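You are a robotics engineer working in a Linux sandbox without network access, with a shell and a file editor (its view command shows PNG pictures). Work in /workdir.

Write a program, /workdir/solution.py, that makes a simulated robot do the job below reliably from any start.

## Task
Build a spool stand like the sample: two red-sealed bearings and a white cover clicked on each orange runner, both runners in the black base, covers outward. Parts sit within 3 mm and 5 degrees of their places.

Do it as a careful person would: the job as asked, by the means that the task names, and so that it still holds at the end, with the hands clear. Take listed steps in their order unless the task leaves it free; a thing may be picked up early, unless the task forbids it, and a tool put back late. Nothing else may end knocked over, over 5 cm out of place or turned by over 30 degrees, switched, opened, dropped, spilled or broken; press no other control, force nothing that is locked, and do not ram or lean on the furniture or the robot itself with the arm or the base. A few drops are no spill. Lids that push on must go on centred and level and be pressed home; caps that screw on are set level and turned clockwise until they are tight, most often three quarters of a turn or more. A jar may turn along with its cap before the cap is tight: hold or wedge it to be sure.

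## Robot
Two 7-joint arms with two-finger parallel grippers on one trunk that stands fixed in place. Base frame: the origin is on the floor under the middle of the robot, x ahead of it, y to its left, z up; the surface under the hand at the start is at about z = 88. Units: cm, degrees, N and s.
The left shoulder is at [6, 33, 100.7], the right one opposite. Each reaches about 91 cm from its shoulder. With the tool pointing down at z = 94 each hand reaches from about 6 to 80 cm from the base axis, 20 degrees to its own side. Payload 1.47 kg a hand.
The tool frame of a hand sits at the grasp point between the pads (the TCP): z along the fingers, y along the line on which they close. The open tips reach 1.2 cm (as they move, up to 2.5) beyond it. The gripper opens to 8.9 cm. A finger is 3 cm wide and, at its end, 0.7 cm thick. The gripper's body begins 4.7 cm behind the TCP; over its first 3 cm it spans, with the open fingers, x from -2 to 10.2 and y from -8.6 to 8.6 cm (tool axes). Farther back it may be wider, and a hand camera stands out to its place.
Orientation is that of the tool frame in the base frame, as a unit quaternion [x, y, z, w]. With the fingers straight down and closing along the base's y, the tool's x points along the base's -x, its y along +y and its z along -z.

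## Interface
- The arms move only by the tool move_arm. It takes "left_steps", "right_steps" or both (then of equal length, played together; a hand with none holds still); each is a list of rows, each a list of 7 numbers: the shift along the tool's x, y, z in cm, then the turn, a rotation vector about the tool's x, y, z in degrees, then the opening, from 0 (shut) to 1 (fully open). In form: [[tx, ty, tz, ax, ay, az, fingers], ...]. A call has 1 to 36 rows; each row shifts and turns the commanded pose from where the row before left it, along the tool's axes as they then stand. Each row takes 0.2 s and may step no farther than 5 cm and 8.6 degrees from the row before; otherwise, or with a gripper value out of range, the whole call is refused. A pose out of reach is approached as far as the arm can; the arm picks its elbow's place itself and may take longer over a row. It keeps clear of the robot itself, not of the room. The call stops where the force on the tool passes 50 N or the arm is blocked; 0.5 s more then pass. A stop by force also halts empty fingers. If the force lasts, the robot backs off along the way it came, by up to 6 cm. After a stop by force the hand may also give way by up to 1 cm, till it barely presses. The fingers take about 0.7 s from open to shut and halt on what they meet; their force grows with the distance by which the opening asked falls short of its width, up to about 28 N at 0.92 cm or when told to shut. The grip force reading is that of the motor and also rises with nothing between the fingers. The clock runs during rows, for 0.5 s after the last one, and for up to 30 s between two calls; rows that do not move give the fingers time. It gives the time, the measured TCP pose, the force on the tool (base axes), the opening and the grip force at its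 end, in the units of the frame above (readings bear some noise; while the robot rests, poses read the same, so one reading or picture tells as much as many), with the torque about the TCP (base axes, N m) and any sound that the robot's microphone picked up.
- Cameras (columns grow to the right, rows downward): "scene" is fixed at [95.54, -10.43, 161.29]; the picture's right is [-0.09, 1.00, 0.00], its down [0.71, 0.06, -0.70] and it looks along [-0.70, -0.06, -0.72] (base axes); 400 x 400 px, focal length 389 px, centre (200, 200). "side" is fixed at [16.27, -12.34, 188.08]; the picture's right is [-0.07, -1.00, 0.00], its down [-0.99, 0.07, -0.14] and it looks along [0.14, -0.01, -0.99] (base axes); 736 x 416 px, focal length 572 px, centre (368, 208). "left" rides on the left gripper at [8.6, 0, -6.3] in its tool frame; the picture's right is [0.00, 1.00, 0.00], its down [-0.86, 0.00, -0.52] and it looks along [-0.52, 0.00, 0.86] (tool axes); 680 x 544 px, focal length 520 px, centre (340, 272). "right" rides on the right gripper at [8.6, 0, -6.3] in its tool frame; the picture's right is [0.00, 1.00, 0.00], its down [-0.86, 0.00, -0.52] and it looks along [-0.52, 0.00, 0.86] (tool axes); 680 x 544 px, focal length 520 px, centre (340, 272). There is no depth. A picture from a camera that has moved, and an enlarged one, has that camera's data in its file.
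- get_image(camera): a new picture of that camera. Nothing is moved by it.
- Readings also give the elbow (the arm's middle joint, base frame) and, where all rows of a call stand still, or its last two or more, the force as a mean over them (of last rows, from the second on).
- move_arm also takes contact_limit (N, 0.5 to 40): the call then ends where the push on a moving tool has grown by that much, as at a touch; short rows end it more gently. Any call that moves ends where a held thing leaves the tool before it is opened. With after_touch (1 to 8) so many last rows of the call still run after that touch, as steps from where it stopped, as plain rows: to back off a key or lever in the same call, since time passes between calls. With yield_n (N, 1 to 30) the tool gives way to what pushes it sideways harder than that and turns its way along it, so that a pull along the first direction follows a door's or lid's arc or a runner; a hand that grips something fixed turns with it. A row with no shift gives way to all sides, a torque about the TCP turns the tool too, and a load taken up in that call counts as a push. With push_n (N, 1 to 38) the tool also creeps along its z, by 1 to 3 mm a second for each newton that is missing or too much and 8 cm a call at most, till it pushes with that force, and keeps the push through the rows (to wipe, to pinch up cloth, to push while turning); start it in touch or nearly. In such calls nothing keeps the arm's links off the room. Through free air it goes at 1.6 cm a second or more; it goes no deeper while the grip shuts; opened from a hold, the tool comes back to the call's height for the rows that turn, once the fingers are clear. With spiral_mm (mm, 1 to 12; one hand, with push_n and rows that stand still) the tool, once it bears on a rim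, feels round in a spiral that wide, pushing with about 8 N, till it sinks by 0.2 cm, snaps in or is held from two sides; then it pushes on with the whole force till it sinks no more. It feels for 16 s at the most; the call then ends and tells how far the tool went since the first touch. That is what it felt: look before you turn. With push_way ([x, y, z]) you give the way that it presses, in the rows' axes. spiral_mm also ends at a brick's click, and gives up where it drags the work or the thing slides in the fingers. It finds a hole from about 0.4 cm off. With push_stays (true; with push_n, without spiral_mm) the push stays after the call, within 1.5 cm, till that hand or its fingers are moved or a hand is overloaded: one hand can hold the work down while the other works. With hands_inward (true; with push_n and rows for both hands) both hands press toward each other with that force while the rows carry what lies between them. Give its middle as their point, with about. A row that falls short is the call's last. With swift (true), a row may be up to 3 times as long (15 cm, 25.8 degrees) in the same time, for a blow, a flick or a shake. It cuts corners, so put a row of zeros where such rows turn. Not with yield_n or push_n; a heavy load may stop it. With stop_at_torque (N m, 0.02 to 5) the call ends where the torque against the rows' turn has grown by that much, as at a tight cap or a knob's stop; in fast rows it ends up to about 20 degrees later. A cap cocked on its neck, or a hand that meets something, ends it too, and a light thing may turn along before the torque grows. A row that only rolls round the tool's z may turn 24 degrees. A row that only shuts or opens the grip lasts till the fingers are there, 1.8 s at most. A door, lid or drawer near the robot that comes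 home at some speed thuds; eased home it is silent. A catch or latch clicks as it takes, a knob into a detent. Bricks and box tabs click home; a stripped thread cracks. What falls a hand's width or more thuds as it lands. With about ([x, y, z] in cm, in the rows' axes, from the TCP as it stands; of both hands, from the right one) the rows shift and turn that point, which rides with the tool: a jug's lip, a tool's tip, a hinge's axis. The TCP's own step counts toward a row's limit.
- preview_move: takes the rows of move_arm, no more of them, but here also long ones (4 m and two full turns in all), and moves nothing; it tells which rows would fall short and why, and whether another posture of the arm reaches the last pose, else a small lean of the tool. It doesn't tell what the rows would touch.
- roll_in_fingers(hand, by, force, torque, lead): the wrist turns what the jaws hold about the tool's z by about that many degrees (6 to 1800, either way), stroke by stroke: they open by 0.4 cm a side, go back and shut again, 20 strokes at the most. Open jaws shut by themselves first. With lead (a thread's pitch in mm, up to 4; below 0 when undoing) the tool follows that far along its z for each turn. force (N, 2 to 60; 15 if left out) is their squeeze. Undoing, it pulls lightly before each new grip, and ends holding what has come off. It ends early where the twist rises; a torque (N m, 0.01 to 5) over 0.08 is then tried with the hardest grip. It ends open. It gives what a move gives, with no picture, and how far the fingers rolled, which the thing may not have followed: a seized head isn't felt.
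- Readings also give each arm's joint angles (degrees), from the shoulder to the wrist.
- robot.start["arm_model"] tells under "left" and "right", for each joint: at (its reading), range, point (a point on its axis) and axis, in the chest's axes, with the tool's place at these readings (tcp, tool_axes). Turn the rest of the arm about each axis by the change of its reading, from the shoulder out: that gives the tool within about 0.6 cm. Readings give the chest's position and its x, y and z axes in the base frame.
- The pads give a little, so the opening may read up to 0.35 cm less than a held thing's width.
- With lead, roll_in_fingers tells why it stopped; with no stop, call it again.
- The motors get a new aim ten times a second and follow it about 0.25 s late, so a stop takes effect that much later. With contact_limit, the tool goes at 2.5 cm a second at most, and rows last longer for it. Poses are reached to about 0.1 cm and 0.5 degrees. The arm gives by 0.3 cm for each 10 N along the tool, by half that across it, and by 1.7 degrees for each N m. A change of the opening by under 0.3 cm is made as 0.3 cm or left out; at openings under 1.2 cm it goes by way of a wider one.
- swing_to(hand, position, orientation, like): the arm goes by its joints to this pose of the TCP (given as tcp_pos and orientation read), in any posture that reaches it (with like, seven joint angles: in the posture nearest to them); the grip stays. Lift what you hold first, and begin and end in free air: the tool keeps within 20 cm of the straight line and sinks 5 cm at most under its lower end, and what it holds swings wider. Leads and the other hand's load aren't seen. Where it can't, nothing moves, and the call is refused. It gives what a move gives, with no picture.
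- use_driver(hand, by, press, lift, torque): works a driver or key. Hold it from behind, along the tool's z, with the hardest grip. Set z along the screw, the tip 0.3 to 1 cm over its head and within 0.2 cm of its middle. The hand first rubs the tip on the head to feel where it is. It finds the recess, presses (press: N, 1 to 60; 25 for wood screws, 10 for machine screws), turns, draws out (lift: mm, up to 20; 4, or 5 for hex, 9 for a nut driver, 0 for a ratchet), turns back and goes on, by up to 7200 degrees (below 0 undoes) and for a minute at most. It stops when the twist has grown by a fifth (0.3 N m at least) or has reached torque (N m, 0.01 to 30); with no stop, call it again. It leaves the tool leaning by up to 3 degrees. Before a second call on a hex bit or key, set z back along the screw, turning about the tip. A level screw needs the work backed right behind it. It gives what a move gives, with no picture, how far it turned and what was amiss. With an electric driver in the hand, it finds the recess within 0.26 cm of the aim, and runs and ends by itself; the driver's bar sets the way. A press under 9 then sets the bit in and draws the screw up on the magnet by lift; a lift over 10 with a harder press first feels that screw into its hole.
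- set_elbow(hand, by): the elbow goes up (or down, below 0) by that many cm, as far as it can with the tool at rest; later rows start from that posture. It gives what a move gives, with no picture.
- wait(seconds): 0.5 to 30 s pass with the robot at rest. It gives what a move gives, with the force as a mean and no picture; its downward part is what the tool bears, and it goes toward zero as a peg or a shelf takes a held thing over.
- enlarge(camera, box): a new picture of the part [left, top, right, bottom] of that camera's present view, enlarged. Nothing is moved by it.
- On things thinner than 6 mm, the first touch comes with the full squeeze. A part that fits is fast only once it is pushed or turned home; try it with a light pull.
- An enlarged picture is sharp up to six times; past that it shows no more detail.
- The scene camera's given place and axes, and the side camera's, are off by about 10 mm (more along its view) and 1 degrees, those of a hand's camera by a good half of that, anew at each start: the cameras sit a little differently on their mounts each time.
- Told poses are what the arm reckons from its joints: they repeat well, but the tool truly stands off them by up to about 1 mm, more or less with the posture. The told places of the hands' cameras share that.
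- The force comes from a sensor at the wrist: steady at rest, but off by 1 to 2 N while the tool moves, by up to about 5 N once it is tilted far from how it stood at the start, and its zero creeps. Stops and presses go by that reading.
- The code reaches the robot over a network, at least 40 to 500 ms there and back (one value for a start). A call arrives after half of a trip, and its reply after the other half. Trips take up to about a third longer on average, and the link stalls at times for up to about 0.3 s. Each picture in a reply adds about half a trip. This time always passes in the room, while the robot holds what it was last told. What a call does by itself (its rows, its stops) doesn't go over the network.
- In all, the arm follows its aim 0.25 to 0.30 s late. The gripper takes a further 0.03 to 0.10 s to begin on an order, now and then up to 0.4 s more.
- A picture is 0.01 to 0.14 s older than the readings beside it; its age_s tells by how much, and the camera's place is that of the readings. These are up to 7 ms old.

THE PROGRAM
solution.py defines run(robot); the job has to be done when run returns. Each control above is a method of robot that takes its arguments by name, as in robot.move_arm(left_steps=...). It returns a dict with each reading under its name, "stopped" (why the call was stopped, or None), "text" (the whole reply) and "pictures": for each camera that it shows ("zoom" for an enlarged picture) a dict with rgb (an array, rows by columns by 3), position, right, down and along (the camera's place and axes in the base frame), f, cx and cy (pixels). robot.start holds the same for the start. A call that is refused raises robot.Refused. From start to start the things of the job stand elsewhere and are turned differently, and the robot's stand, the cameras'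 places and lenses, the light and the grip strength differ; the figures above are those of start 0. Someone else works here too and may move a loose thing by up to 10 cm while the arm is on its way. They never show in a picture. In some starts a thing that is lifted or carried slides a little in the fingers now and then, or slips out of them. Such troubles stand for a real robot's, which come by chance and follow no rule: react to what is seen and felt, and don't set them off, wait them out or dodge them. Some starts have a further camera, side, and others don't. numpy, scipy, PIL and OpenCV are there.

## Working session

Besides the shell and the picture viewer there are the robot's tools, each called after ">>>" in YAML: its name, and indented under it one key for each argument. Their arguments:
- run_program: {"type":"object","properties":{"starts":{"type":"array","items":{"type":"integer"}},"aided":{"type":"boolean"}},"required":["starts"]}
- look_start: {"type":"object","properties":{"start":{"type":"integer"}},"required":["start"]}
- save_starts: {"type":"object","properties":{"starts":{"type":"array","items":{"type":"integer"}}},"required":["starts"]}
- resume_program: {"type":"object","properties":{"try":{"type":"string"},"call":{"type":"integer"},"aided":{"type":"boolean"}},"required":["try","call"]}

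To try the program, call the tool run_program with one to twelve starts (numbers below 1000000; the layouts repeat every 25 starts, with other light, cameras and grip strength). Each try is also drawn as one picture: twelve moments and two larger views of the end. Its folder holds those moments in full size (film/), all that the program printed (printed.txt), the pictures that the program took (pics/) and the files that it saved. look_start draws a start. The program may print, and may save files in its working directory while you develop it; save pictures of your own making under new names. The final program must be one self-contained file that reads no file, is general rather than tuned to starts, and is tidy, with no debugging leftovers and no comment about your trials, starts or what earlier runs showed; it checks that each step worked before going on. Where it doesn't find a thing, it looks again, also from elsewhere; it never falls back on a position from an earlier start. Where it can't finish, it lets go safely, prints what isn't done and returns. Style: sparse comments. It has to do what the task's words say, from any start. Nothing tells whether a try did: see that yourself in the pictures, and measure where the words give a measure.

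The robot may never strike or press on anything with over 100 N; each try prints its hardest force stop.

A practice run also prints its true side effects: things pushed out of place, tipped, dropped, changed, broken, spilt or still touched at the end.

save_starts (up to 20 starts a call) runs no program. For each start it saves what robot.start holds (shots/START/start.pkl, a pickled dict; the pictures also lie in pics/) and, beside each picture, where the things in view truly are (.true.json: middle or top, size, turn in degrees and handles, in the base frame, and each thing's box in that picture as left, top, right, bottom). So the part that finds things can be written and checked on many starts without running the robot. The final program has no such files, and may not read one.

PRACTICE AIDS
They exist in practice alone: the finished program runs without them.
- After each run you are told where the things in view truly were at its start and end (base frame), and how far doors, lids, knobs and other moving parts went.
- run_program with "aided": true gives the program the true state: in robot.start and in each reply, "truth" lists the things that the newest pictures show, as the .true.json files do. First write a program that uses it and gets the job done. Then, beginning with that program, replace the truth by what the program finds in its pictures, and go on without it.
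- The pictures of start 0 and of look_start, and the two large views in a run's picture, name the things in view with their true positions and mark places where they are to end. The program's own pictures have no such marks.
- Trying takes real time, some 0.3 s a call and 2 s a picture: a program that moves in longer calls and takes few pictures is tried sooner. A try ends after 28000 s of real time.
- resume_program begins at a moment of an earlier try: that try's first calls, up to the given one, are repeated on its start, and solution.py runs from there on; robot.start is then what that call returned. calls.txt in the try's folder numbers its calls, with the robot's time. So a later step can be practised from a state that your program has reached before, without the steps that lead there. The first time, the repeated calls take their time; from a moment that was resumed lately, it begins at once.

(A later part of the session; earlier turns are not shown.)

```bash
cd /workdir && cat src/e_job.py
```

```text
# ---------------------------------------------------------------- the job

NEEDED = {'runner': 2, 'cover': 2, 'bearing': 4, 'base': 1}
CAMERA = np.array([8.6, 0.0, -6.3])
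CAMERA_LEAN = 31.0
CRUISE = 16.0
IN_HAND = (0.5, 0.1, 0.3, 1, 6, 1)
LOOSELY_IN_HAND = (0.5, 0.2, 0.4, 6, 8, 3)
UNCALIBRATED = (3, 3, 1, 1, 1, 30)
BLOCKED = 10.0


class Workshop:
    """Looking, travelling, picking up and putting down."""

    def __init__(self, robot):
        self.link = Link(robot)
        self.arms = [Arm(self.link, side) for side in ('left', 'right')]
        self.parts, self.floor, self.reserved = [], Floorplan(), []
        self.surveys = [(arm, robot.start['pictures'][arm.side], arm.fingers) for arm in self.arms]

    def other(self, arm):
        return self.arms[arm is self.arms[0]]

    def nearest_arm(self, part):
        return min(self.arms, key=lambda arm: norm(part.centre - arm.chain.shoulder))

    def all(self, kind):
        return [part for part in self.parts if part.kind == kind]

    def relief(self, *without, extra=()):
        return Relief(self.floor, [p.shape.at(p.pose) for p in self.parts if p not in without] + list(extra))

    # -- travelling

    def parking(self, arm):
        return shift(30, arm.chain.shoulder[1] + 2 * arm.sign, TABLE + 26) @ turn(z=180) @ DOWN

    def parked(self, arm):
        return norm((self.parking(arm) - arm.aim)[:3, 3]) < 2

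    def park(self, arm):
        if not self.parked(arm):
            self.travel(arm, self.parking(arm), alone=False)

    def travel(self, arm, goal, alone=True, settle=0):
        """Up, across and down to the goal, no higher than what stands in the way demands."""
        if alone:
            self.park(self.other(arm))
        first, last = self.route(arm, goal, (6, 8, 10, 13, CRUISE))
        near = norm((goal - arm.aim)[:3, 3]) < 4 and norm(rotvec(inv(arm.aim) @ goal)) < 15
        awkward = not near and arm.chain.prospect(arm.joints, self.legs(arm, first, last, goal))[0] > 0
        if awkward:
            first, last = self.route(arm, goal, (13, CRUISE))
        if norm(first - arm.aim) > 0.2:
            arm.move(first)
        if awkward:
            self.cross_in_stages(arm, last, goal)
        if norm(last - goal) < 0.7:
            return arm.move(goal, settle=settle)
        arm.move(last)
        arm.approach(goal, settle=settle)

    def cross_in_stages(self, arm, last, goal):
        """Changes the arm's posture as often on the way as it takes to keep the elbow in."""
        for _ in range(8):
            way, crossing = self.legs(arm, arm.aim, last, goal), arm.way_to(last, 4)
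            arm.prepare_for(way)
            cost, easy = arm.chain.prospect(arm.joints, way)
            if not cost or len(crossing) <= 2:
                return
            arm.move(crossing[np.clip(easy - 2, 2, len(crossing) - 1)])

    def route(self, arm, goal, heights):
        """The two ends of the lowest free crossing."""
        if self.floor.edge is None:
            return arm.aim, goal
        relief = self.relief(arm.load)
        carried = apply(arm.hold, arm.load.shape.points) if arm.load else np.zeros((0, 3))
        for height in heights:
            first, last = (self.lifted(arm, pose, TABLE + height) for pose in (arm.aim, goal))
            if relief.passable(arm.way_to(last, 2, first), arm.opening, carried):
                break
        return first, last

    def legs(self, arm, first, last, goal):
        """The way to the goal, and on down to the work that usually follows."""
        work = raised(goal, -min(goal[2, 3] - TABLE - 3, 9) * (goal[2, 3] < TABLE + CRUISE))
        return arm.way_to(last, 4, first) + straight_way(last, work, 4)[1:]

    def lifted(self, arm, pose, height):
        """The pose at no less than this height, drawn in where the arm would not reach it."""
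        pose = raised(pose, max(height - pose[2, 3], 0))
        inward = (arm.chain.shoulder - pose[:3, 3])[:2]
        while not arm.reaches(pose, 0.8) and norm((arm.chain.shoulder - pose[:3, 3])[:2]) > 20:
            pose = shift(*(0.5 * inward / norm(inward))) @ pose
        return pose

    def effort(self, arm, tool, opening, relief, approach=4.0):
        """The cost of working at this pose: strain of the arm and nearness to other things."""
        above = tool @ shift(z=-approach)
        if not (arm.reaches(tool) and arm.reaches(above)):
            return np.inf
        crowding = max(relief.crowding(tool, opening), relief.crowding(above, opening))
        return crowding + arm.chain.strain(tool) + arm.wariness(tool)

    # -- looking

    def view(self, arm, box=None, of_load=False):
        if box is None:
            picture = self.link('get_image', camera=arm.side)['pictures'][arm.side]
        else:
            picture = self.link('enlarge', camera=arm.side, box=box)['pictures']['zoom']
        blockers = arm.fingers + self.other(arm).fingers
        if arm.load and not of_load:
            blockers += arm.load.shape.at(arm.pose @ arm.hold).plain()
        view = View(picture, arm.correction, blockers, arm.wood)
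        arm.wood = view.wood
        return view

    def box_around(self, arm, point):
        camera, half = Camera(arm.lens, arm.pose @ arm.mount @ arm.correction, arm.fingers), np.array([125, 100])
        middle = np.clip(camera.project(point), half, camera.size - half)
        return [int(side) for side in (*(middle - half), *(middle + half))]

    def overhead(self, x, y, lean=0):
        """The hand's pose that has its camera high over this place, looking down."""
        return shift(x, y, TABLE + 42) @ turn(y=-lean - CAMERA_LEAN) @ turn(z=180) @ DOWN @ shift(*-CAMERA)

    def survey(self, arm, places):
        for x, y, lean in places:
            self.travel(arm, self.lifted(arm, self.overhead(x, y, lean), 0), settle=2)
            self.surveys.append((arm, self.view(arm).picture, arm.fingers))

    def take_stock(self, calibrated=False):
        """Finds the parts, and the room between them, in the survey pictures."""
        self.floor, sightings = Floorplan(), []
        for arm in self.arms:
            arm.wood = wood_tone(picture for owner, picture, _ in self.surveys if owner is arm)
        for arm, picture, fingers in self.surveys:
            view = View(picture, arm.correction, fingers, arm.wood)
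            fits = detect_loose(view, arm.table, ON_TABLE if calibrated else UNCALIBRATED)
            self.floor.carve(view, [fit.shape.at(fit.pose) for _, fit in fits], arm.table)
            sightings += [(fit.score * np.sqrt(fit.count), Part(kind, self.resting(fit.pose))) for kind, fit in fits]
        self.parts = []
        for _, part in sorted(sightings, key=lambda sighting: -sighting[0]):
            fresh = all(norm(part.centre - known.centre) > (2.1 if 'bearing' in (part.kind, known.kind) else 3.5)
                        for known in self.parts)
            if fresh and (not calibrated or len(self.all(part.kind)) < NEEDED[part.kind]):
                self.parts.append(part)
        return len(self.parts) == sum(NEEDED.values())

    def resting(self, pose):
        return shift(*pose[:2, 3], TABLE) @ turn(z=heading(pose[:3, 0]))

    def explore(self):
        self.take_stock()
        edge, self.floor.edge = self.floor.edge or 35.0, None
        self.park(self.arms[0])
        for arm, y in zip(self.arms[::-1], (-25, 10)):
            self.survey(arm, [(max(edge + 11, 36), y, 0), (min(edge + 26, 70), y, 0)])
        self.take_stock()
        for arm in self.arms:
            self.calibrate(arm)
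        for ahead, lean in ((8, 0), (22, 15), (15, -10)):
            if self.take_stock(calibrated=True):
                return
            for arm, ys in zip(self.arms, ((24, 0), (-12, -34))):
                self.survey(arm, [(max(self.floor.edge + ahead, 36), y, lean) for y in ys])
        if not self.take_stock(calibrated=True):
            raise Trouble('not all parts were found')

    def feel_table(self, arm, near):
        relief = self.relief()
        spots = [near[:2] + step for step in itertools.product(range(-15, 16, 3), repeat=2)]
        tools = [(0.1 * norm(spot - near[:2]) + max(5 - relief.room(spot), 0),
                  shift(*spot, TABLE + tip_reach(1.5)) @ turn(z=heading(spot - arm.chain.shoulder[:2]) + 180) @ DOWN)
                 for spot in spots]
        tool, _ = cheapest((cost, lambda tool=tool: self.effort(arm, tool, 1.5, relief), tool) for cost, tool in tools)
        arm.set_opening(1.5)
        self.travel(arm, raised(tool, 1.2))
        if arm.move(raised(tool, -1.2), pace=0.1, touch=3)['stopped']:
            arm.table = arm.pose[2, 3] - tip_reach(arm.opening) + 0.03 * arm.read('wrist_force')[2]
        arm.back_off(4)
        arm.set_opening(FULL_OPENING)

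    def calibrate(self, arm):
        """Works out how the hand's camera sits on its mount, by circling a part."""
        middle = np.array([self.floor.edge + 12, 12 * arm.sign - 4])
        targets = sorted(self.all('runner') + self.all('cover'), key=lambda part: norm(part.centre[:2] - middle))
        self.feel_table(arm, middle)
        for target in targets[:3]:
            outward, views = heading(target.centre - arm.chain.shoulder), []
            for yaw, height, offset in ((-125, 13, (2, 2)), (-60, 16, (1, -3)), (0, 11.5, (2, 0)),
                                        (60, 13, (4, 2)), (125, 16, (3, -2))):
                tool = shift(*target.centre[:2], TABLE + height) @ turn(z=outward + 180 + yaw) @ DOWN
                self.travel(arm, self.lifted(arm, tool @ shift(*-np.array(offset)), 0), settle=3)
                views.append(self.view(arm))
            if self.solve_camera(arm, views):
                return
        raise Trouble(f'the {arm.side} camera could not be calibrated')

    def solve_camera(self, arm, views):
        correction = np.eye(4)
        for freedom, scatter, unused in ((UNCALIBRATED, 4.0, 'bearing'), ((1, 1, 0.2, 0.2, 0.2, 10), 1.5, None)):
            fits = []
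            for view in views:
                view.pose = view.told @ correction
                fits += [fit for kind, fit in detect_loose(view, arm.table, freedom) if kind != unused]
            groups = [group for group in grouped(fits, scatter) if len(group) > 1]
            if max(map(len, groups), default=0) < 3:
                return False
            correction, miss = camera_correction(groups, arm.table)
        arm.correction = correction
        return miss < 1.8 and max(map(len, groups)) >= 4

    def neighbours(self, part, load):
        return [other for other in self.parts
                if other not in (part, load) and not other.lost and norm(other.centre - part.centre) < 45]

    def look_pose(self, arm, tool, part):
        """A pose, turned like `tool`, from which the part is seen past the fingers and what they hold."""
        relief, shape = self.relief(arm.load), part.shape
        hand = finger_shape(arm.opening)
        if arm.load:
            hand += arm.load.shape.at(arm.hold)
        near = [other.shape.at(other.pose) for other in self.neighbours(part, arm.load)
                if norm(other.centre - part.centre) < 10]
        wide = arm.load is not None and arm.load.kind != 'bearing'
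        aside = (8.5 if part.kind == 'base' else 7.0) if wide else 0
        depth = 13.0 if part.kind == 'base' else 7.5 if part.kind == 'bearing' and not arm.load else 11.0
        ahead = -1.5 if wide else 1.2
        centred = frame(tool[:3, :3], part.centre)

        def rest(pose):
            camera = Camera(arm.lens, pose @ arm.mount, sum(near, hand.at(pose)))
            over_edge = max(self.floor.edge + 5 - pose[0, 3], 0) * (arm.load is not None)
            return (self.effort(arm, pose, arm.opening, relief, 0) + over_edge / 2
                    + 10 * (1 - camera.share_seen(shape, part.pose)))

        options = [(abs(x) / 2 + (z - depth) / 3 + abs(abs(y) - aside) / 2, centred @ shift(-ahead - x, -y, -z))
                   for x in (0, -2, 2, 4) for y in ((-aside, aside) if wide else (0, -3, 3))
                   for z in (depth, depth + 3)]
        pose, _ = cheapest((first, functools.partial(rest, pose), pose) for first, pose in options)
        return self.lifted(arm, options[0][1], 0) if pose is None else pose

    def sight(self, arm, view, part):
        """Updates the part's pose from the picture; False if it is not in it."""
        freedom, others = ANYHOW if part.fallen else ON_TABLE, self.neighbours(part, arm.load)
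        fits = []
        if not part.lost:
            near = [other.shape.at(other.pose).plain() for other in others if norm(other.centre - part.centre) < 10]
            fits = [self.refit(view.behind(near), part, freedom, arm.table)]
        if not (fits and fits[0].convincing(0.5) and shows_right_face(view, part, fits[0].pose)):
            known = [other.shape.at(other.pose) for other in others if set(other.colours) & set(part.colours)]
            fits = [fit for rest in part.rests for fit in detect(view, part, arm.table, freedom, rest, known)
                    if self.may_be(part, fit.pose, others) and shows_right_face(view, part, fit.pose)]
        if fits:
            part.pose, part.lost = max(fits, key=lambda fit: fit.score).pose, False
        return bool(fits)

    def refit(self, view, part, freedom, table):
        """In doubt the part is taken to lie flat on the table, unless another pose fits clearly better."""
        def fitted(guess, limits):
            first = best_fit(view, part.shape, [guess], limits, search=part.search)
            return restarted(first, part.search / 2, limits, np.eye(3), part.search / 5)

        fit = fitted(part.pose, part.limited(freedom))
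        if fit.pose[2, 2] < 0.9 or (fit.score > 0.8 and not part.fallen):
            return fit
        flat = fitted(part.shape.laid(fit.pose, table), part.limited(FLUSH))
        return flat if flat.merit() > (0.95 if part.fallen else 1) * fit.merit() else fit

    def may_be(self, part, pose, others):
        """Rules out the sample, and other parts of the same kind."""
        centre = apply(pose, SHAPES[part.kind].centre)
        twins = [other.centre for other in others if other.kind == part.kind]
        twins += [apply(other.pose @ SEATS[seat], SHAPES[part.kind].centre)
                  for other in others for seat, item in other.mounted.items() if item.kind == part.kind]
        return self.floor.height(centre) < 3 and all(norm(centre - twin) > 1.5 for twin in twins)

    def inspect(self, arm, tool, part):
        """Measures the part from close by; returns the picture, or None if the part had moved."""
        before = part.pose
        self.travel(arm, self.look_pose(arm, tool, part), settle=2)
        view = self.view(arm)
        if not self.sight(arm, view, part):
            part.fallen |= part.elusive
            part.lost = part.elusive = True
            self.search(arm, part)
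            return None
        part.elusive = False
        if part.fallen and part.kind == 'cover':
            part.pose = with_true_face(view, part.pose)
        if part.fallen and not part.askew:
            part.settle(arm.table)
            if not part.fallen:
                self.sight(arm, view, part)
        moved = inv(before) @ part.pose
        return view if norm(moved[:3, 3]) < 1.5 and (part.kind == 'bearing' or norm(rotvec(moved)) < 10) else None

    def views_around(self, arm, part):
        x, y = part.centre[:2]
        for dx, dy, lean in ((0, 0, 0), (-6, 10, 0), (6, -10, 0), (-8, 0, 20), (8, 14, 0), (-10, -14, 0)):
            place = np.clip(x + dx, 34, self.floor.edge + 32), np.clip(y + dy, -34, 34)
            self.travel(arm, self.lifted(arm, raised(self.overhead(*place, lean), -6), 0), settle=2)
            yield self.view(arm)

    def search(self, arm, part):
        if not any(self.sight(arm, view, part) for view in self.views_around(arm, part)):
            part.fallen = True
            raise Trouble(f'a {part.kind} cannot be found')

    def measure_hold(self, arm):
        """Measures where the held part sits in the fingers."""
        part = arm.load
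        small = part.kind == 'bearing'
        tool = arm.pose
        guess = tool @ arm.hold
        view = self.view(arm, self.box_around(arm, part.centre) if small else None, of_load=True)
        freedom = part.limited(LOOSELY_IN_HAND if part.fallen else IN_HAND)
        fit = max((best_fit(view, part.shape, [guess], freedom, tool[:3, :3], search)
                   for search in (0.15 if small else 0.4, 0)), key=Fit.merit)
        if fit.score < 0.7:
            guesses = [tool @ shift(x, 0, z) @ arm.hold for x in (-0.8, -0.4, 0, 0.4, 0.8) for z in (0, 0.4)]
            wider = best_fit(view, part.shape, guesses, 2 * freedom, tool[:3, :3], 0.25 if small else 0.8)
            fit = max(fit, wider, key=Fit.merit)
        if fit.score < 0.45:
            raise Trouble(f'the {part.kind} cannot be made out in the fingers')
        arm.hold, part.pose = inv(tool) @ fit.pose, fit.pose

    # -- picking up and putting down

    def pick(self, arm, part, grip):
        arm.set_opening(max(grip.opening, 0 if part.kind == 'bearing' else 6))
        if not self.inspect(arm, part.pose @ grip.tool, part):
            raise Trouble(f'a {part.kind} has moved')
        arm.set_opening(grip.opening)
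        tool = part.pose @ grip.tool
        try:
            arm.move(tool @ shift(z=-5))
            arm.approach(tool, settle=1)
            arm.take(part, inv(grip.tool), grip.width)
        except Hindered:
            part.lost = True
            raise
        arm.move(self.lifted(arm, arm.aim, arm.aim[2, 3] + 2.5), pace=1.2)

    def put_down(self, arm, pose, measured=True):
        part = arm.load
        self.travel(arm, raised(pose, 2.5) @ inv(arm.hold), settle=2)
        if measured:
            self.measure_hold(arm)
            arm.move(raised(pose, 1.2) @ inv(arm.hold))
        arm.move(raised(pose, -0.4) @ inv(arm.hold), pace=0.2, touch=3)
        arm.release()
        part.pose, part.fallen = pose, False
        arm.back_off(4)

    def put_aside(self, arm):
        """Lays what the hand holds on the nearest free spot."""
        part = arm.load
        roll = min((0, 180, 50, -50), key=lambda roll: (turn(x=roll) @ inv(arm.hold))[2, 2])
        part.pose = part.shape.laid(part.pose, arm.table, roll)
        relief = self.relief(part, extra=self.reserved)

        def effort(pose):
            return self.effort(arm, pose @ inv(arm.hold), arm.opening + 1, relief)

        options = [(norm((pose - part.pose)[:3, 3]) / 10 + max(self.floor.edge + 10 - pose[0, 3], 0) / 3, pose)
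                   for pose in relief.free_poses(part, 2.5 if roll % 180 else 1.5, range(0, 360, 45))]
        pose, _ = cheapest((cost, lambda pose=pose: effort(pose), pose) for cost, pose in options)
        if pose is None:
            raise Trouble(f'there is no room for the {part.kind}')
        self.put_down(arm, pose, measured=False)
        part.lost = part.fallen = True

    def retreat(self):
        """Takes the hands up and away from whatever they were at."""
        for arm in self.arms:
            with contextlib.suppress(Trouble):
                arm.check_load()
                if arm.pose[2, 3] < TABLE + 6:
                    arm.move(self.lifted(arm, arm.aim, TABLE + 7), pace=1.5)

    def let_go(self, arm):
        """Sets down what the hand still holds, on a free spot if possible, and parks."""
        with contextlib.suppress(Trouble):
            if arm.load:
                self.put_aside(arm)
        with contextlib.suppress(Trouble):
            if arm.load:
                arm.move(raised(arm.aim, TABLE - arm.aim[2, 3]), pace=0.4, touch=3)
                arm.release()
                arm.back_off(6)
        with contextlib.suppress(Trouble):
            self.park(arm)

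    def takes(self, arm, part, leans=(0,)):
        """The grips with which this hand can take the part, each with its cost, best first."""
        relief = self.relief(part)
        costed = [(grip.cost + self.effort(arm, part.pose @ grip.tool, grip.opening, relief), grip)
                  for grip in grips_for(part, leans)]
        return sorted((take for take in costed if take[0] < BLOCKED), key=lambda take: take[0])

    def any_takes(self, part):
        """Where there seems to be no grip, looks again: the room beside the part may not have been seen yet."""
        arm = self.nearest_arm(part)
        takes = self.leaning_takes(part)
        if not takes and arm.chain.slack(frame(DOWN[:3, :3], part.centre)) > -5:
            for view in itertools.islice(self.views_around(arm, part), 3):
                if self.sight(arm, view, part):
                    self.floor.carve(view, [p.shape.at(p.pose) for p in self.parts if not p.lost], arm.table)
            takes = self.leaning_takes(part)
        return takes

    def leaning_takes(self, part):
        """Like `takes`, for both hands, leaning the hand as far as is needed to reach the part."""
        found = []
        for arm in self.arms:
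            for lean in (0, 12, 22, 32, 42):
                takes = self.takes(arm, part, {lean, -lean})
                found += [(cost, arm, grip) for cost, grip in takes[:4]]
                if takes:
                    break
        return found

    def best_move(self, part, takes, near, suits, enough=np.inf):
        """The best free pose to carry the part to: within reach of the arms in `near`, and as it `suits`."""
        relief = self.relief(part, extra=self.reserved)
        lying = inv(part.pose)

        def estimate(pose):
            centre = apply(pose, SHAPES[part.kind].centre)
            stretch = sum(max(norm((centre - arm.chain.shoulder)[:2]) - 61, 0) for arm in near)
            to_edge = max(self.floor.edge + 9 - centre[0], 0)
            swing = abs(heading((pose @ lying)[:3, 0]))
            return norm(centre - part.centre) / 25 + swing / 250 + stretch / 4 + to_edge / 8

        def carry(pose):
            return min(((cost + self.effort(arm, pose @ grip.tool, grip.opening, relief), arm, grip)
                        for cost, arm, grip in takes), key=lambda way: way[0])

        def rest(pose):
            cost = suits(pose, relief)
            return cost if cost == np.inf else cost + carry(pose)[0]

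        yaws = range(0, 360, 90 if part.kind == 'bearing' else 30)
        pose, cost = cheapest(((estimate(pose), lambda pose=pose: rest(pose), pose)
                               for pose in relief.free_poses(part, 1.5, yaws)), enough) if takes else (None, np.inf)
        return None if pose is None or carry(pose)[0] > BLOCKED + 2 else (*carry(pose)[1:], pose)

    def relocate(self, part, near, suits, enough=np.inf):
        move = self.best_move(part, self.any_takes(part), near, suits, enough)
        if move:
            arm, grip, pose = move
            self.pick(arm, part, grip)
            self.put_down(arm, pose)
        return bool(move)

    def drag(self, arm, part, way):
        """Slides a part along the table by pressing on it with the shut fingers."""
        relief = self.relief(part)
        top = np.r_[part.centre[:2], apply(part.pose, part.shape.points)[:, 2].max()]
        outward = heading(top - arm.chain.shoulder)
        tips = [shift(*(top + 0.4 * way / norm(way))) @ turn(z=yaw) @ DOWN for yaw in range(0, 360, 15)]
        tips += [shift(*top) @ turn(z=outward + 180) @ DOWN @ turn(y=lean) @ shift(x=1.5) for lean in range(15, 56, 5)]

        def effort(tool):
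            return sum(self.effort(arm, pose, 0.0, relief) for pose in (tool, shift(*way) @ tool))

        tools = [tip @ shift(z=-tip_reach(0)) for tip in tips]
        tool, _ = cheapest(((angle_between(tool[:3, 2], -UP) / 4, functools.partial(effort, tool), tool)
                            for tool in tools), 2 * BLOCKED)
        if tool is None or relief.crowding(tool, 0.0) > BLOCKED:
            raise Trouble(f'the {part.kind} is out of reach')
        arm.set_opening(0)
        local = inv(part.pose) @ tool
        if not self.inspect(arm, tool, part):
            raise Trouble(f'the {part.kind} has moved')
        tool = part.pose @ local
        self.travel(arm, raised(tool, 1.5))
        arm.move(raised(tool, -1.2), pace=0.15, touch=3)
        arm.move(raised(shift(*way), -0.25) @ arm.aim, pace=0.6)
        arm.move(raised(arm.aim, 4))
        part.pose, part.lost = shift(*way) @ part.pose, True

    def slide_free(self, part):
        """Slides a part that is hemmed in to where it has more room."""
        arm, relief = self.nearest_arm(part), self.relief(part)
        outline = footprint(apply(part.pose, part.shape.points), 0.5)

        def cost(way):
            rooms = relief.room(outline + np.linspace((0, 0), way[:2], 12)[:, None])
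            stretch = max(norm((part.centre + way - arm.chain.shoulder)[:2]) - 61, 0)
            return norm(way) / 10 + 30 * np.mean(rooms < 0.2) + max(3 - rooms[-1].min(), 0) + stretch / 4

        ways = level(np.vstack([circle((0, 0), distance, 12) for distance in (3, 6, 10)]), 0)
        self.drag(arm, part, min(ways, key=cost))
```

```bash
cd /workdir && cat src/c_arm.py && cat src/z_dev.py
```

```text
# ---------------------------------------------------------------- the arms

FULL_OPENING = 8.9
ELBOW_HOUSING = 12.0
MOST_OVERHANG = 2.0
CROSSING = 25.5  # how far a hand may go to the side where the other one is parked


class Chain:
    """Kinematics of one arm, for postures with the elbow up."""

    def __init__(self, start, side):
        model = start['arm_model'][side]
        chest = frame(np.transpose(start['chest axes']), start['chest position'])
        self.at, self.range = np.array(model['at']), np.array(model['range'])
        self.points, self.axes = apply(chest, model['point']), np.array(model['axis']) @ chest[:3, :3].T
        self.tool = chest @ frame(np.transpose(model['tool_axes']), model['tcp'])
        self.shoulder = self.points[0]
        self.roll_sense = np.sign(self.axes[6] @ self.tool[:3, 2])
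        self.span = norm(self.points[3] - self.shoulder) + norm(self.points[4] - self.points[3])
        wrist = apply(inv(self.tool), self.points[5])
        self.wrist_back, self.wrist_side = -wrist[2], norm(wrist[:2])

    def forward(self, joints):
        pose, points, axes = np.eye(4), [], []
        for angle, point, axis in zip(joints - self.at, self.points, self.axes):
            points.append(apply(pose, point))
            axes.append(pose[:3, :3] @ axis)
            rotation = cv2.Rodrigues(np.radians(angle) * axis)[0]
            pose = pose @ frame(rotation, point - rotation @ point)
        return pose @ self.tool, np.array(points), np.array(axes)

    def step(self, joints, goal, lean=None):
        """The least change of the joints toward the goal; with lean, the elbow goes that far to the left."""
        pose, points, axes = self.forward(joints)
        miss = np.r_[goal[:3, 3] - pose[:3, 3], 30 * np.radians(rotvec(goal @ inv(pose)))]
        slopes = np.vstack([np.cross(axes, pose[:3, 3] - points).T, 30 * axes.T])
        if lean is not None:
            left = self.leftward(points)
            miss = np.r_[miss, lean - (points[3] - self.shoulder) @ left]
            slopes = np.vstack([slopes, np.cross(axes, points[3] - points) @ left * (np.arange(7) < 3)])
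        change = np.degrees(slopes.T @ np.linalg.solve(slopes @ slopes.T + 0.5 * np.eye(len(miss)), miss))
        return joints + change * min(1, 20 / max(abs(change).max(), 1e-9)), norm(miss)

    def leftward(self, points):
        left = np.cross(UP, points[4] - self.shoulder)
        return left / norm(left)

    def solve(self, goal, lean=0):
        bearing = heading(goal[:3, 3] - self.wrist_back * goal[:3, 2] - self.shoulder)
        joints = np.array([bearing * self.axes[0, 2], 15, 0, 70, 0, 55, 0.0])
        joints[6] = self.roll_sense * lean_and_roll(inv(self.forward(joints)[0]) @ goal)[1]
        for leaning in np.linspace(0, lean, abs(lean) // 2 + 1):
            for _ in range(40):
                joints, miss = self.step(joints, goal, leaning)
                if miss < 0.3:
                    break
            else:
                return None
        joints[6] = wrap(joints[6])
        return joints

    def follow(self, joints, way):
        """The postures in which the arm would pass these poses."""
        for goal in way:
            for _ in range(2):
                joints, _ = self.step(joints, goal)
            yield joints

    def overhang(self, joints):
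        """How far the elbow's housing or the wrist sticks out beyond the robot's own width."""
        _, points, axes = self.forward(joints)
        outermost = np.vstack([points[3] - ELBOW_HOUSING * axes[3], points[4:]])
        return abs(outermost[:, 1]).max() - abs(self.shoulder[1]) - ELBOW_HOUSING - 1

    def lean(self, joints):
        points = self.forward(joints)[1]
        return (points[3] - self.shoulder) @ self.leftward(points)

    def awkwardness(self, joints):
        """Above 0 where the arm sticks out sideways, nears a joint's limit or nears the shoulder's dead point."""
        liveness = np.hypot(np.sin(np.radians(joints[1])), np.cos(np.radians(joints[2])))
        return max(self.overhang(joints) - 0.3, (abs(self.lean(joints)) - 20) / 4, (abs(joints[2]) - 130) / 20,
                   (10 - self.margin(joints)) / 5, (0.4 - liveness) * 5, 0)

    def prospect(self, joints, way):
        """The cost of following the way from this posture, and how many of its poses are passed at ease."""
        awkwardness = [self.awkwardness(posture) for posture in self.follow(joints, way)]
        easy = next((count for count, value in enumerate(awkwardness) if value > 0), len(way))
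        return max(awkwardness) + 5 * (1 - easy / len(way)), easy

    def margin(self, joints):
        """The least angle between a joint and its limit."""
        return (np.ptp(self.range, 1) / 2 - abs(joints - self.range.mean(1))).min()

    def slack(self, goal):
        """How far the arm is from being stretched."""
        shoulder = apply(inv(goal), self.shoulder)
        return self.span - np.hypot(norm(shoulder[:2]) - self.wrist_side, shoulder[2] + self.wrist_back)

    def strain(self, goal):
        """0 for an easy pose, about 1 near a limit of the arm, infinite beyond it."""
        slack, outward = self.slack(goal), goal[:3, 3] - self.shoulder
        if slack < 1 or norm(outward[:2]) < 20:
            return np.inf
        roll = abs(wrap(heading(goal[:3, 0]) - heading(outward)))
        if goal[2, 2] > -0.995:
            joints = self.solve(goal)
            if joints is None or joints[5] < 18 or self.margin(joints) < 10 or self.overhang(joints) > 4:
                return np.inf
            roll = abs(joints[6])
        return ramp(slack, 3, 1) + ramp(roll, 110, 155) + roll / 900 if roll < 155 else np.inf


def lean_and_roll(step):
    """Splits a turn into the lean of the z axis (a rotation vector) and the roll about it."""
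    axis = np.cross(UP, step[:3, 2])
    lean = axis / max(norm(axis), 1e-9) * angle_between(UP, step[:3, 2])
    return lean, heading((turn(*-lean) @ step)[:3, 0])


def straight_way(start, goal, pace, extra_roll=0):
    lean, roll = lean_and_roll(inv(start) @ goal)
    roll, way = roll + extra_roll, goal[:3, 3] - start[:3, 3]
    count = int(max(norm(way) / pace, np.hypot(norm(lean), roll) / 8)) + 1
    return [shift(*(t * way)) @ start @ turn(*(t * lean)) @ turn(z=t * roll) for t in np.linspace(0, 1, count + 1)]


def squared(hold, part, opening):
    """The hold once the pads have turned a tilted part flat, or on edge."""
    on_edge = part.kind != 'bearing' and opening < THICKNESS + 0.4
    axis = hold[:3, 2] if on_edge else max(hold[:3, :2].T, key=lambda axis: abs(axis[1]))
    lean = np.cross(axis * np.sign(axis[1]), (0, 1, 0))
    rotation = cv2.Rodrigues(lean * np.arcsin(norm(lean)) / max(norm(lean), 1e-9))[0]
    centre = apply(hold, part.shape.centre)
    return frame(rotation, centre - rotation @ centre) @ hold


class Link:
    """The robot, and its latest readings."""

    def __init__(self, robot):
        self.robot, self.readings, self.snapped = robot, dict(robot.start), False

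    def __call__(self, control, **arguments):
        try:
            reply = getattr(self.robot, control)(**arguments)
        except self.robot.Refused as refusal:
            raise Trouble(f'{control} was refused: {refusal}') from None
        self.readings.update(reply)
        self.snapped |= 'snap' in str(reply.get('heard'))
        return reply


class Arm:
    def __init__(self, link, side):
        self.link, self.side = link, side
        self.sign = 1 if side == 'left' else -1
        self.chain = Chain(link.readings, side)
        self.aim, self.asked_opening = self.pose, FULL_OPENING
        self.correction, self.wood, self.table = np.eye(4), None, TABLE
        self.load = self.hold = None
        self.lens = link.readings['pictures'][side]
        self.mount = inv(self.pose) @ told_pose(self.lens)
        self.mishaps = []

    def read(self, name):
        return np.array(self.link.readings[f'{self.side}_{name}'], float)

    @property
    def pose(self):
        return frame(Rotation.from_quat(self.read('orientation')).as_matrix(), self.read('tcp_pos'))

    @property
    def opening(self):
        return float(self.read('grip_width'))

    @property
    def grips(self):
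        return self.opening > self.asked_opening + 0.45

    @property
    def joints(self):
        return self.read('joint angles')

    @property
    def fingers(self):
        return finger_shape(self.opening).at(self.pose)

    def reaches(self, pose, spare=1.0):
        across = -self.sign * apply(pose, hand_points(4.0)[0])[:, 1]
        return self.chain.slack(pose) > spare and across.max() < CROSSING

    def fail(self, pose, reason):
        self.mishaps.append(pose)
        raise Hindered(f'the {self.side} hand {reason}')

    def wariness(self, pose):
        """A cost on poses like those at which something went wrong before."""
        return 2.5 * sum(norm((pose - mishap)[:2, 3]) < 2 and norm(rotvec(inv(pose) @ mishap)) < 20
                         for mishap in self.mishaps)

    def play(self, steps, **options):
        rows = [[*map(float, step), self.asked_opening / FULL_OPENING] for step in steps]
        for first in range(0, len(rows), 36):
            reply = self.link('move_arm', **{f'{self.side}_steps': rows[first:first + 36]}, **options)
            if reply['stopped']:
                break
        return reply

    def way_to(self, goal, pace=3.5, start=None):
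        """Poses on a straight line, rolling the way that the last joint allows."""
        start = self.aim if start is None else start
        roll, joints = lean_and_roll(inv(start) @ goal)[1], self.chain.solve(goal)
        extra = 0
        if joints is not None and abs(roll) > 15:
            needed = self.chain.roll_sense * (joints[6] - self.joints[6])
            extra = 360 * round((needed - roll) / 360)
        return straight_way(start, goal, pace, extra)

    def keeps_in(self, goal):
        limit = max(MOST_OVERHANG, self.chain.overhang(self.joints) + 0.3)
        return all(self.chain.overhang(joints) < limit for joints in self.chain.follow(self.joints, self.way_to(goal)))

    def move(self, goal, pace=3.5, settle=0, touch=None):
        """Goes to the goal; with touch, only until the push has grown by that many newtons."""
        if not self.keeps_in(goal):
            if self.sign * self.chain.lean(self.joints) > 0:
                self.link('set_elbow', hand=self.side, by=20)
            if not self.keeps_in(goal):
                self.fail(goal, 'has no room for its arm')
        way = self.way_to(goal, pace)
        steps = [np.r_[step[:3, 3], rotvec(step)] for step in (inv(a) @ b for a, b in zip(way, way[1:]))]
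        reply = self.play(steps + [np.zeros(6)] * settle, **({'contact_limit': touch} if touch else {}))
        miss = inv(goal) @ self.pose
        if not reply['stopped'] and norm(self.read('wrist_force')) > 4:
            self.aim = goal
        elif reply['stopped'] or norm(miss[:3, 3]) > 0.25 or norm(rotvec(miss)) > 1.5:
            self.aim = self.pose
        else:
            self.aim = goal @ twist(0.6 * np.r_[miss[:3, 3], rotvec(miss)])
        self.check_load()
        if not touch and (reply['stopped'] or norm(miss[:3, 3]) > 2.5):
            self.fail(goal, 'fell short')
        return reply

    def prepare_for(self, way):
        """Changes to a posture from which the way is easier to follow, if there is one."""
        now, _ = self.chain.prospect(self.joints, way)
        postures = [self.chain.solve(way[0], lean) for lean in (6, 0, 11, 16, -6)] if now else []
        costed = [(self.chain.prospect(joints, way)[0], joints) for joints in postures
                  if joints is not None and abs(joints[6] - self.joints[6]) < 150
                  and self.chain.overhang(joints) < MOST_OVERHANG]
        cost, joints = min(costed, key=lambda option: option[0], default=(np.inf, None))
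        if cost < now - 0.25:
            self.swing(way[0], joints)

    def swing(self, pose, joints):
        try:
            reply = self.link('swing_to', hand=self.side, position=pose[:3, 3].tolist(), like=joints.tolist(),
                              orientation=Rotation.from_matrix(pose[:3, :3]).as_quat().tolist())
        except Trouble:
            return
        self.aim = self.pose
        self.check_load()
        if reply['stopped']:
            self.fail(pose, 'was stopped')

    def approach(self, goal, pace=0.5, settle=0):
        """Goes to a goal near other things, slowly enough to stop at a touch."""
        stopped = self.move(goal, pace, settle, touch=7)['stopped']
        if norm((self.pose - goal)[:3, 3]) > (0.3 if stopped else 0.6):
            self.fail(goal, 'met something on its way' if stopped else 'fell short')

    def move_exactly(self, goal):
        for _ in range(3):
            self.move(goal, pace=1.5, settle=2)
            miss = inv(goal) @ self.pose
            if norm(miss[:2, 3]) < 0.06 and abs(miss[2, 3]) < 0.12 and norm(rotvec(miss)) < 0.5:
                return

    def press(self, pace):
        """Pushes along the fingers, harder and harder, until something snaps."""
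        start = self.aim
        for force in (18, 28, 40):
            self.move(start @ shift(z=3.0), pace, touch=force)
            if self.link.snapped:
                return

    def back_off(self, distance):
        self.move(self.aim @ shift(z=-distance), pace=1.5)

    def set_opening(self, opening):
        opening = float(np.clip(opening, 0, FULL_OPENING))
        if abs(opening - self.asked_opening) > 0.05:
            self.asked_opening = opening
            self.play([np.zeros(6)])

    def take(self, part, hold, width):
        if part.askew:
            self.asked_opening = 0.0
            self.play([np.zeros(6)] * 8, yield_n=6)
            self.aim, hold = self.pose, inv(self.pose) @ part.pose
        else:
            self.set_opening(width - 1.2)
        if not self.grips or self.opening > width + 0.35:
            self.set_opening(width + 1.0)
            self.fail(self.aim, f'missed a {part.kind}')
        self.load, self.hold = part, squared(hold, part, self.opening) if part.fallen else hold

    def check_load(self):
        part = self.load
        if part is None:
            return
        part.pose = self.pose @ self.hold
        if not self.grips:
            self.load = None
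            part.fall()
            raise Trouble(f'a {part.kind} slipped out of the {self.side} hand')

    def release(self, gap=1.0):
        self.load = None
        self.set_opening(self.opening + gap)




# ---- development hooks
import pickle, time, sys, traceback
np.set_printoptions(suppress=True, precision=2, linewidth=200)
_log = open('log.txt', 'w'); _views = []; _fits = []; _print = print
def print(*a):
    _print(*a, file=_log, flush=True)
    if str(a[0]).startswith(('Setback', 'Not', 'Done')): _print(*a)
def _f(T): return f"({T[0,3]:.2f},{T[1,3]:.2f},{T[2,3]:.2f} y{heading(T[:3,0]):.1f} t{angle_between(T[:3,2],UP):.1f})"
def _d(a):
    if isinstance(a, Arm): return a.side[0].upper()
    if isinstance(a, Part): return a.kind + _f(a.pose)
    if isinstance(a, Grip): return f'grip(w{a.width:.2f} lean{a.lean} x{a.tool[0,3]:.1f})'
    if isinstance(a, np.ndarray) and a.shape == (4, 4): return _f(a)
    return a if isinstance(a, str) else ''
_call = Link.__call__; _n = [0]; _over = [-99]; _chains = {}
def _c(self, control, **k):
    r = _call(self, control, **k); _n[0] += 1
    if control in ('move_arm', 'swing_to', 'set_elbow'):
        for h in ('left', 'right'):
            if h + '_steps' in k or k.get('hand') == h:
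                ex = {a: v for a, v in r.items() if not a.startswith(('left', 'right', 'chest', 'stopped')) and a not in ('text', 'pictures', 'truth', 'time', 'stops so far')}
                st = r['stopped'] or ''
                st = 'TOUCH' if 'as much as was asked' in st else st[:130]
                T = frame(Rotation.from_quat(r[h+'_orientation']).as_matrix(), r[h+'_tcp_pos']); j = r[h+'_joint angles']
                _over[0] = max(_over[0], _chains[h].overhang(np.array(j)) if h == 'right' else -99)
                if any('leant' in a or 'touch' in a for a in ex): _print('LEANT', _n[0], ex)
                print(f"      #{_n[0]} {r['time']} {control[:5]} {h[0]} {_f(T)} F{r[h+'_wrist_force']} w{r[h+'_grip_width']} j7={j[6]:.0f} e{r[h+'_elbow'][1]:.0f},{r[h+'_elbow'][2]:.0f}", k.get('contact_limit', k.get('push_n', '')), st, ex or '')
                if not r['stopped'] and any(w in r['text'] for w in ('short', 'commanded')): print('      TEXT', [l[:260] for l in r['text'].split('\n') if 'short' in l or 'commanded' in l or 'reach' in l])
    if 'truth' in r and r['truth'] and control in ('get_image',): _truth[0] = r['truth']
    return r
_truth = [None]
Link.__call__ = _c
def _wrap(cls, name):
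    fn = getattr(cls, name)
    def w(self, *a, **k):
        print('>', name, *[_d(x) for x in a]); out = fn(self, *a, **k)
        if name in ('calibrate',): print('  cam', a[0].correction[:3, 3], rotvec(a[0].correction), 'table', round(a[0].table, 3))
        if name == 'take_stock': print('  edge', self.floor.edge, *[_d(p) for p in self.parts]); cv2.imwrite('floor.png', np.uint8(np.minimum(self.relief().heights * 16, 255))[::-1, ::-1])
        return out
    setattr(cls, name, w)
for _m in 'take_stock calibrate pick put_down drag search mount click_cover find put_aside hand_over place_base stand_up bring_near turn_over straighten free_ends slide_free'.split():
    if hasattr(Builder, _m): _wrap(Builder, _m)
_view = Workshop.view
def _v(self, arm, *a, **k):
    v = _view(self, arm, *a, **k); v.n = _n[0]; return v
Workshop.view = _v
_best = best_fit
def best_fit(view, shape, guesses, *a, **k):
    fit = _best(view, shape, guesses, *a, **k); who = sys._getframe(1).f_code.co_name.replace('fitted', 'refit')
    if who != 'detect' and hasattr(view, 'n'):
        d = inv(guesses[0]) @ fit.pose
        print(f'    fit#{view.n} {who} {_f(fit.pose)} d{d[:3,3]}{rotvec(d)} s{fit.score:.2f} n{fit.count}')
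        im = cv2.cvtColor(np.asarray(view.picture['rgb'], np.uint8), cv2.COLOR_RGB2BGR)
        for u in view.project(apply(fit.pose, visible_edges(view, shape, fit.pose)[0])): cv2.circle(im, tuple(int(x) for x in np.rint(u)), 1, (255, 0, 0), -1)
        if fit.count:
            for u in fit.targets: cv2.circle(im, tuple(int(x) for x in np.rint(u)), 1, (0, 255, 0), -1)
        cv2.imwrite(f'fit{view.n:04d}.jpg', im, [1, 88])
        _fits.append(dict(n=view.n, who=who, pic={**view.picture, 'rgb': cv2.imencode('.png', np.asarray(view.picture['rgb'], np.uint8))[1]}, pose=view.pose, wood=view.wood, blockers=(view.blockers.solids,), shape=(shape.solids, shape.marks), guesses=guesses, a=a, k=k, out=fit.pose))
    return fit
_restarted = restarted
def restarted(fit, distance, *a):
    out = _restarted(fit, distance, *a)
    if distance != 0.2 and out.score > fit.score + 0.05: print(f'    restart s{fit.score:.2f} -> s{out.score:.2f} {_f(out.pose)}')
    return out
_sits = Builder.sits
def _s(self, view, holder, seat, item):
    out = _sits(self, view, holder, seat, item); print('    sits', seat, out, *_last); _last.clear(); return out
Builder.sits = _s
_last = []; _init = Fit.__init__
def _i(self, view, shape, guess, *a, **k):
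    _init(self, view, shape, guess, *a, **k)
    if sys._getframe(1).f_code.co_name == 'sits':
        d = inv(guess) @ self.pose; _last.append(f's{self.score:.2f} n{self.count} d{apply(d, shape.centre) - shape.centre}{norm(rotvec(d)):.1f}')
Fit.__init__ = _i
def _judge(truth):
    T = truth['things'] if isinstance(truth, dict) else truth
    by = lambda n: [t for t in T if t['name'] == n]
    if not by('stand base'): return _print('JUDGE no base')
    b = by('stand base')[0]; B = inv(shift(*b['centre'][:2], 88) @ turn(z=b['yaw'])); out = []
    for n, want in (('runner', (0, 2.05, 2.77)), ('runner cover', (0, 3.1, 3.34)), ('red-sealed bearing', (4.215, 2.15, 4.45))):
        out.append([round(float(norm(abs(apply(B, t['centre'])) - want)), 2) for t in by(n)])
    _print('JUDGE', out)
import os
_start = int(os.getcwd().split('start')[-1]) if 'start' in os.getcwd() else 0
_rng = np.random.default_rng(_start); _held = {}
_drops = {'fastened': 1 + _start % 9, 'cover': int(_rng.integers(1, 8)), 'bearing': int(_rng.integers(1, 14)), 'runner': int(_rng.integers(1, 5)), 'base': int(_rng.integers(1, 5))} if 1000 <= _start < 2000 else {}
_move = Arm.move
def _m(self, *a, **k):
    out = _move(self, *a, **k)
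    if self.load:
        key = 'fastened' if self.load.fastened else self.load.kind
        _held[key] = _held.get(key, 0) + 1
        if _held[key] == _drops.get(key):
            print('FORCED', key, _d(self.load)); o = self.asked_opening
            self.set_opening(self.opening + 1.5); self.set_opening(o); self.check_load()
    return out
Arm.move = _m
_explore = Workshop.explore
def _e(self):
    _explore(self)
    if 3000 <= _start < 4000:
        part = min(self.all('runner' if _start % 2 else 'cover'), key=lambda p: norm(p.centre[:2] - (45, 0)))
        aside = self.put_aside
        def mirrored(arm):
            arm.hold = arm.hold @ shift(z=PLATE) @ turn(y=180); aside(arm)
        self.put_aside = mirrored
        for _ in range(3):
            try:
                if not part.lost: self.turn_over(part)
            except Trouble as t: print('Setback in flip', t)
        del self.put_aside
        print('FORCED flip done')
Workshop.explore = _e
_run = run
def run(robot):
    _chains.update(right=Chain(robot.start, 'right'), left=Chain(robot.start, 'left'))
    try:
        _run(robot)
        r = robot.get_image(camera='scene')
        if 'truth' in r: _judge(r['truth'])
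    except Exception: print('Not: crash', traceback.format_exc()[-900:])
    finally: pickle.dump(_fits[-60:], open('fits.pkl', 'wb')); _print('calls', _n[0], 'cpu', round(time.process_time()), 'overhang', round(_over[0], 1))
```

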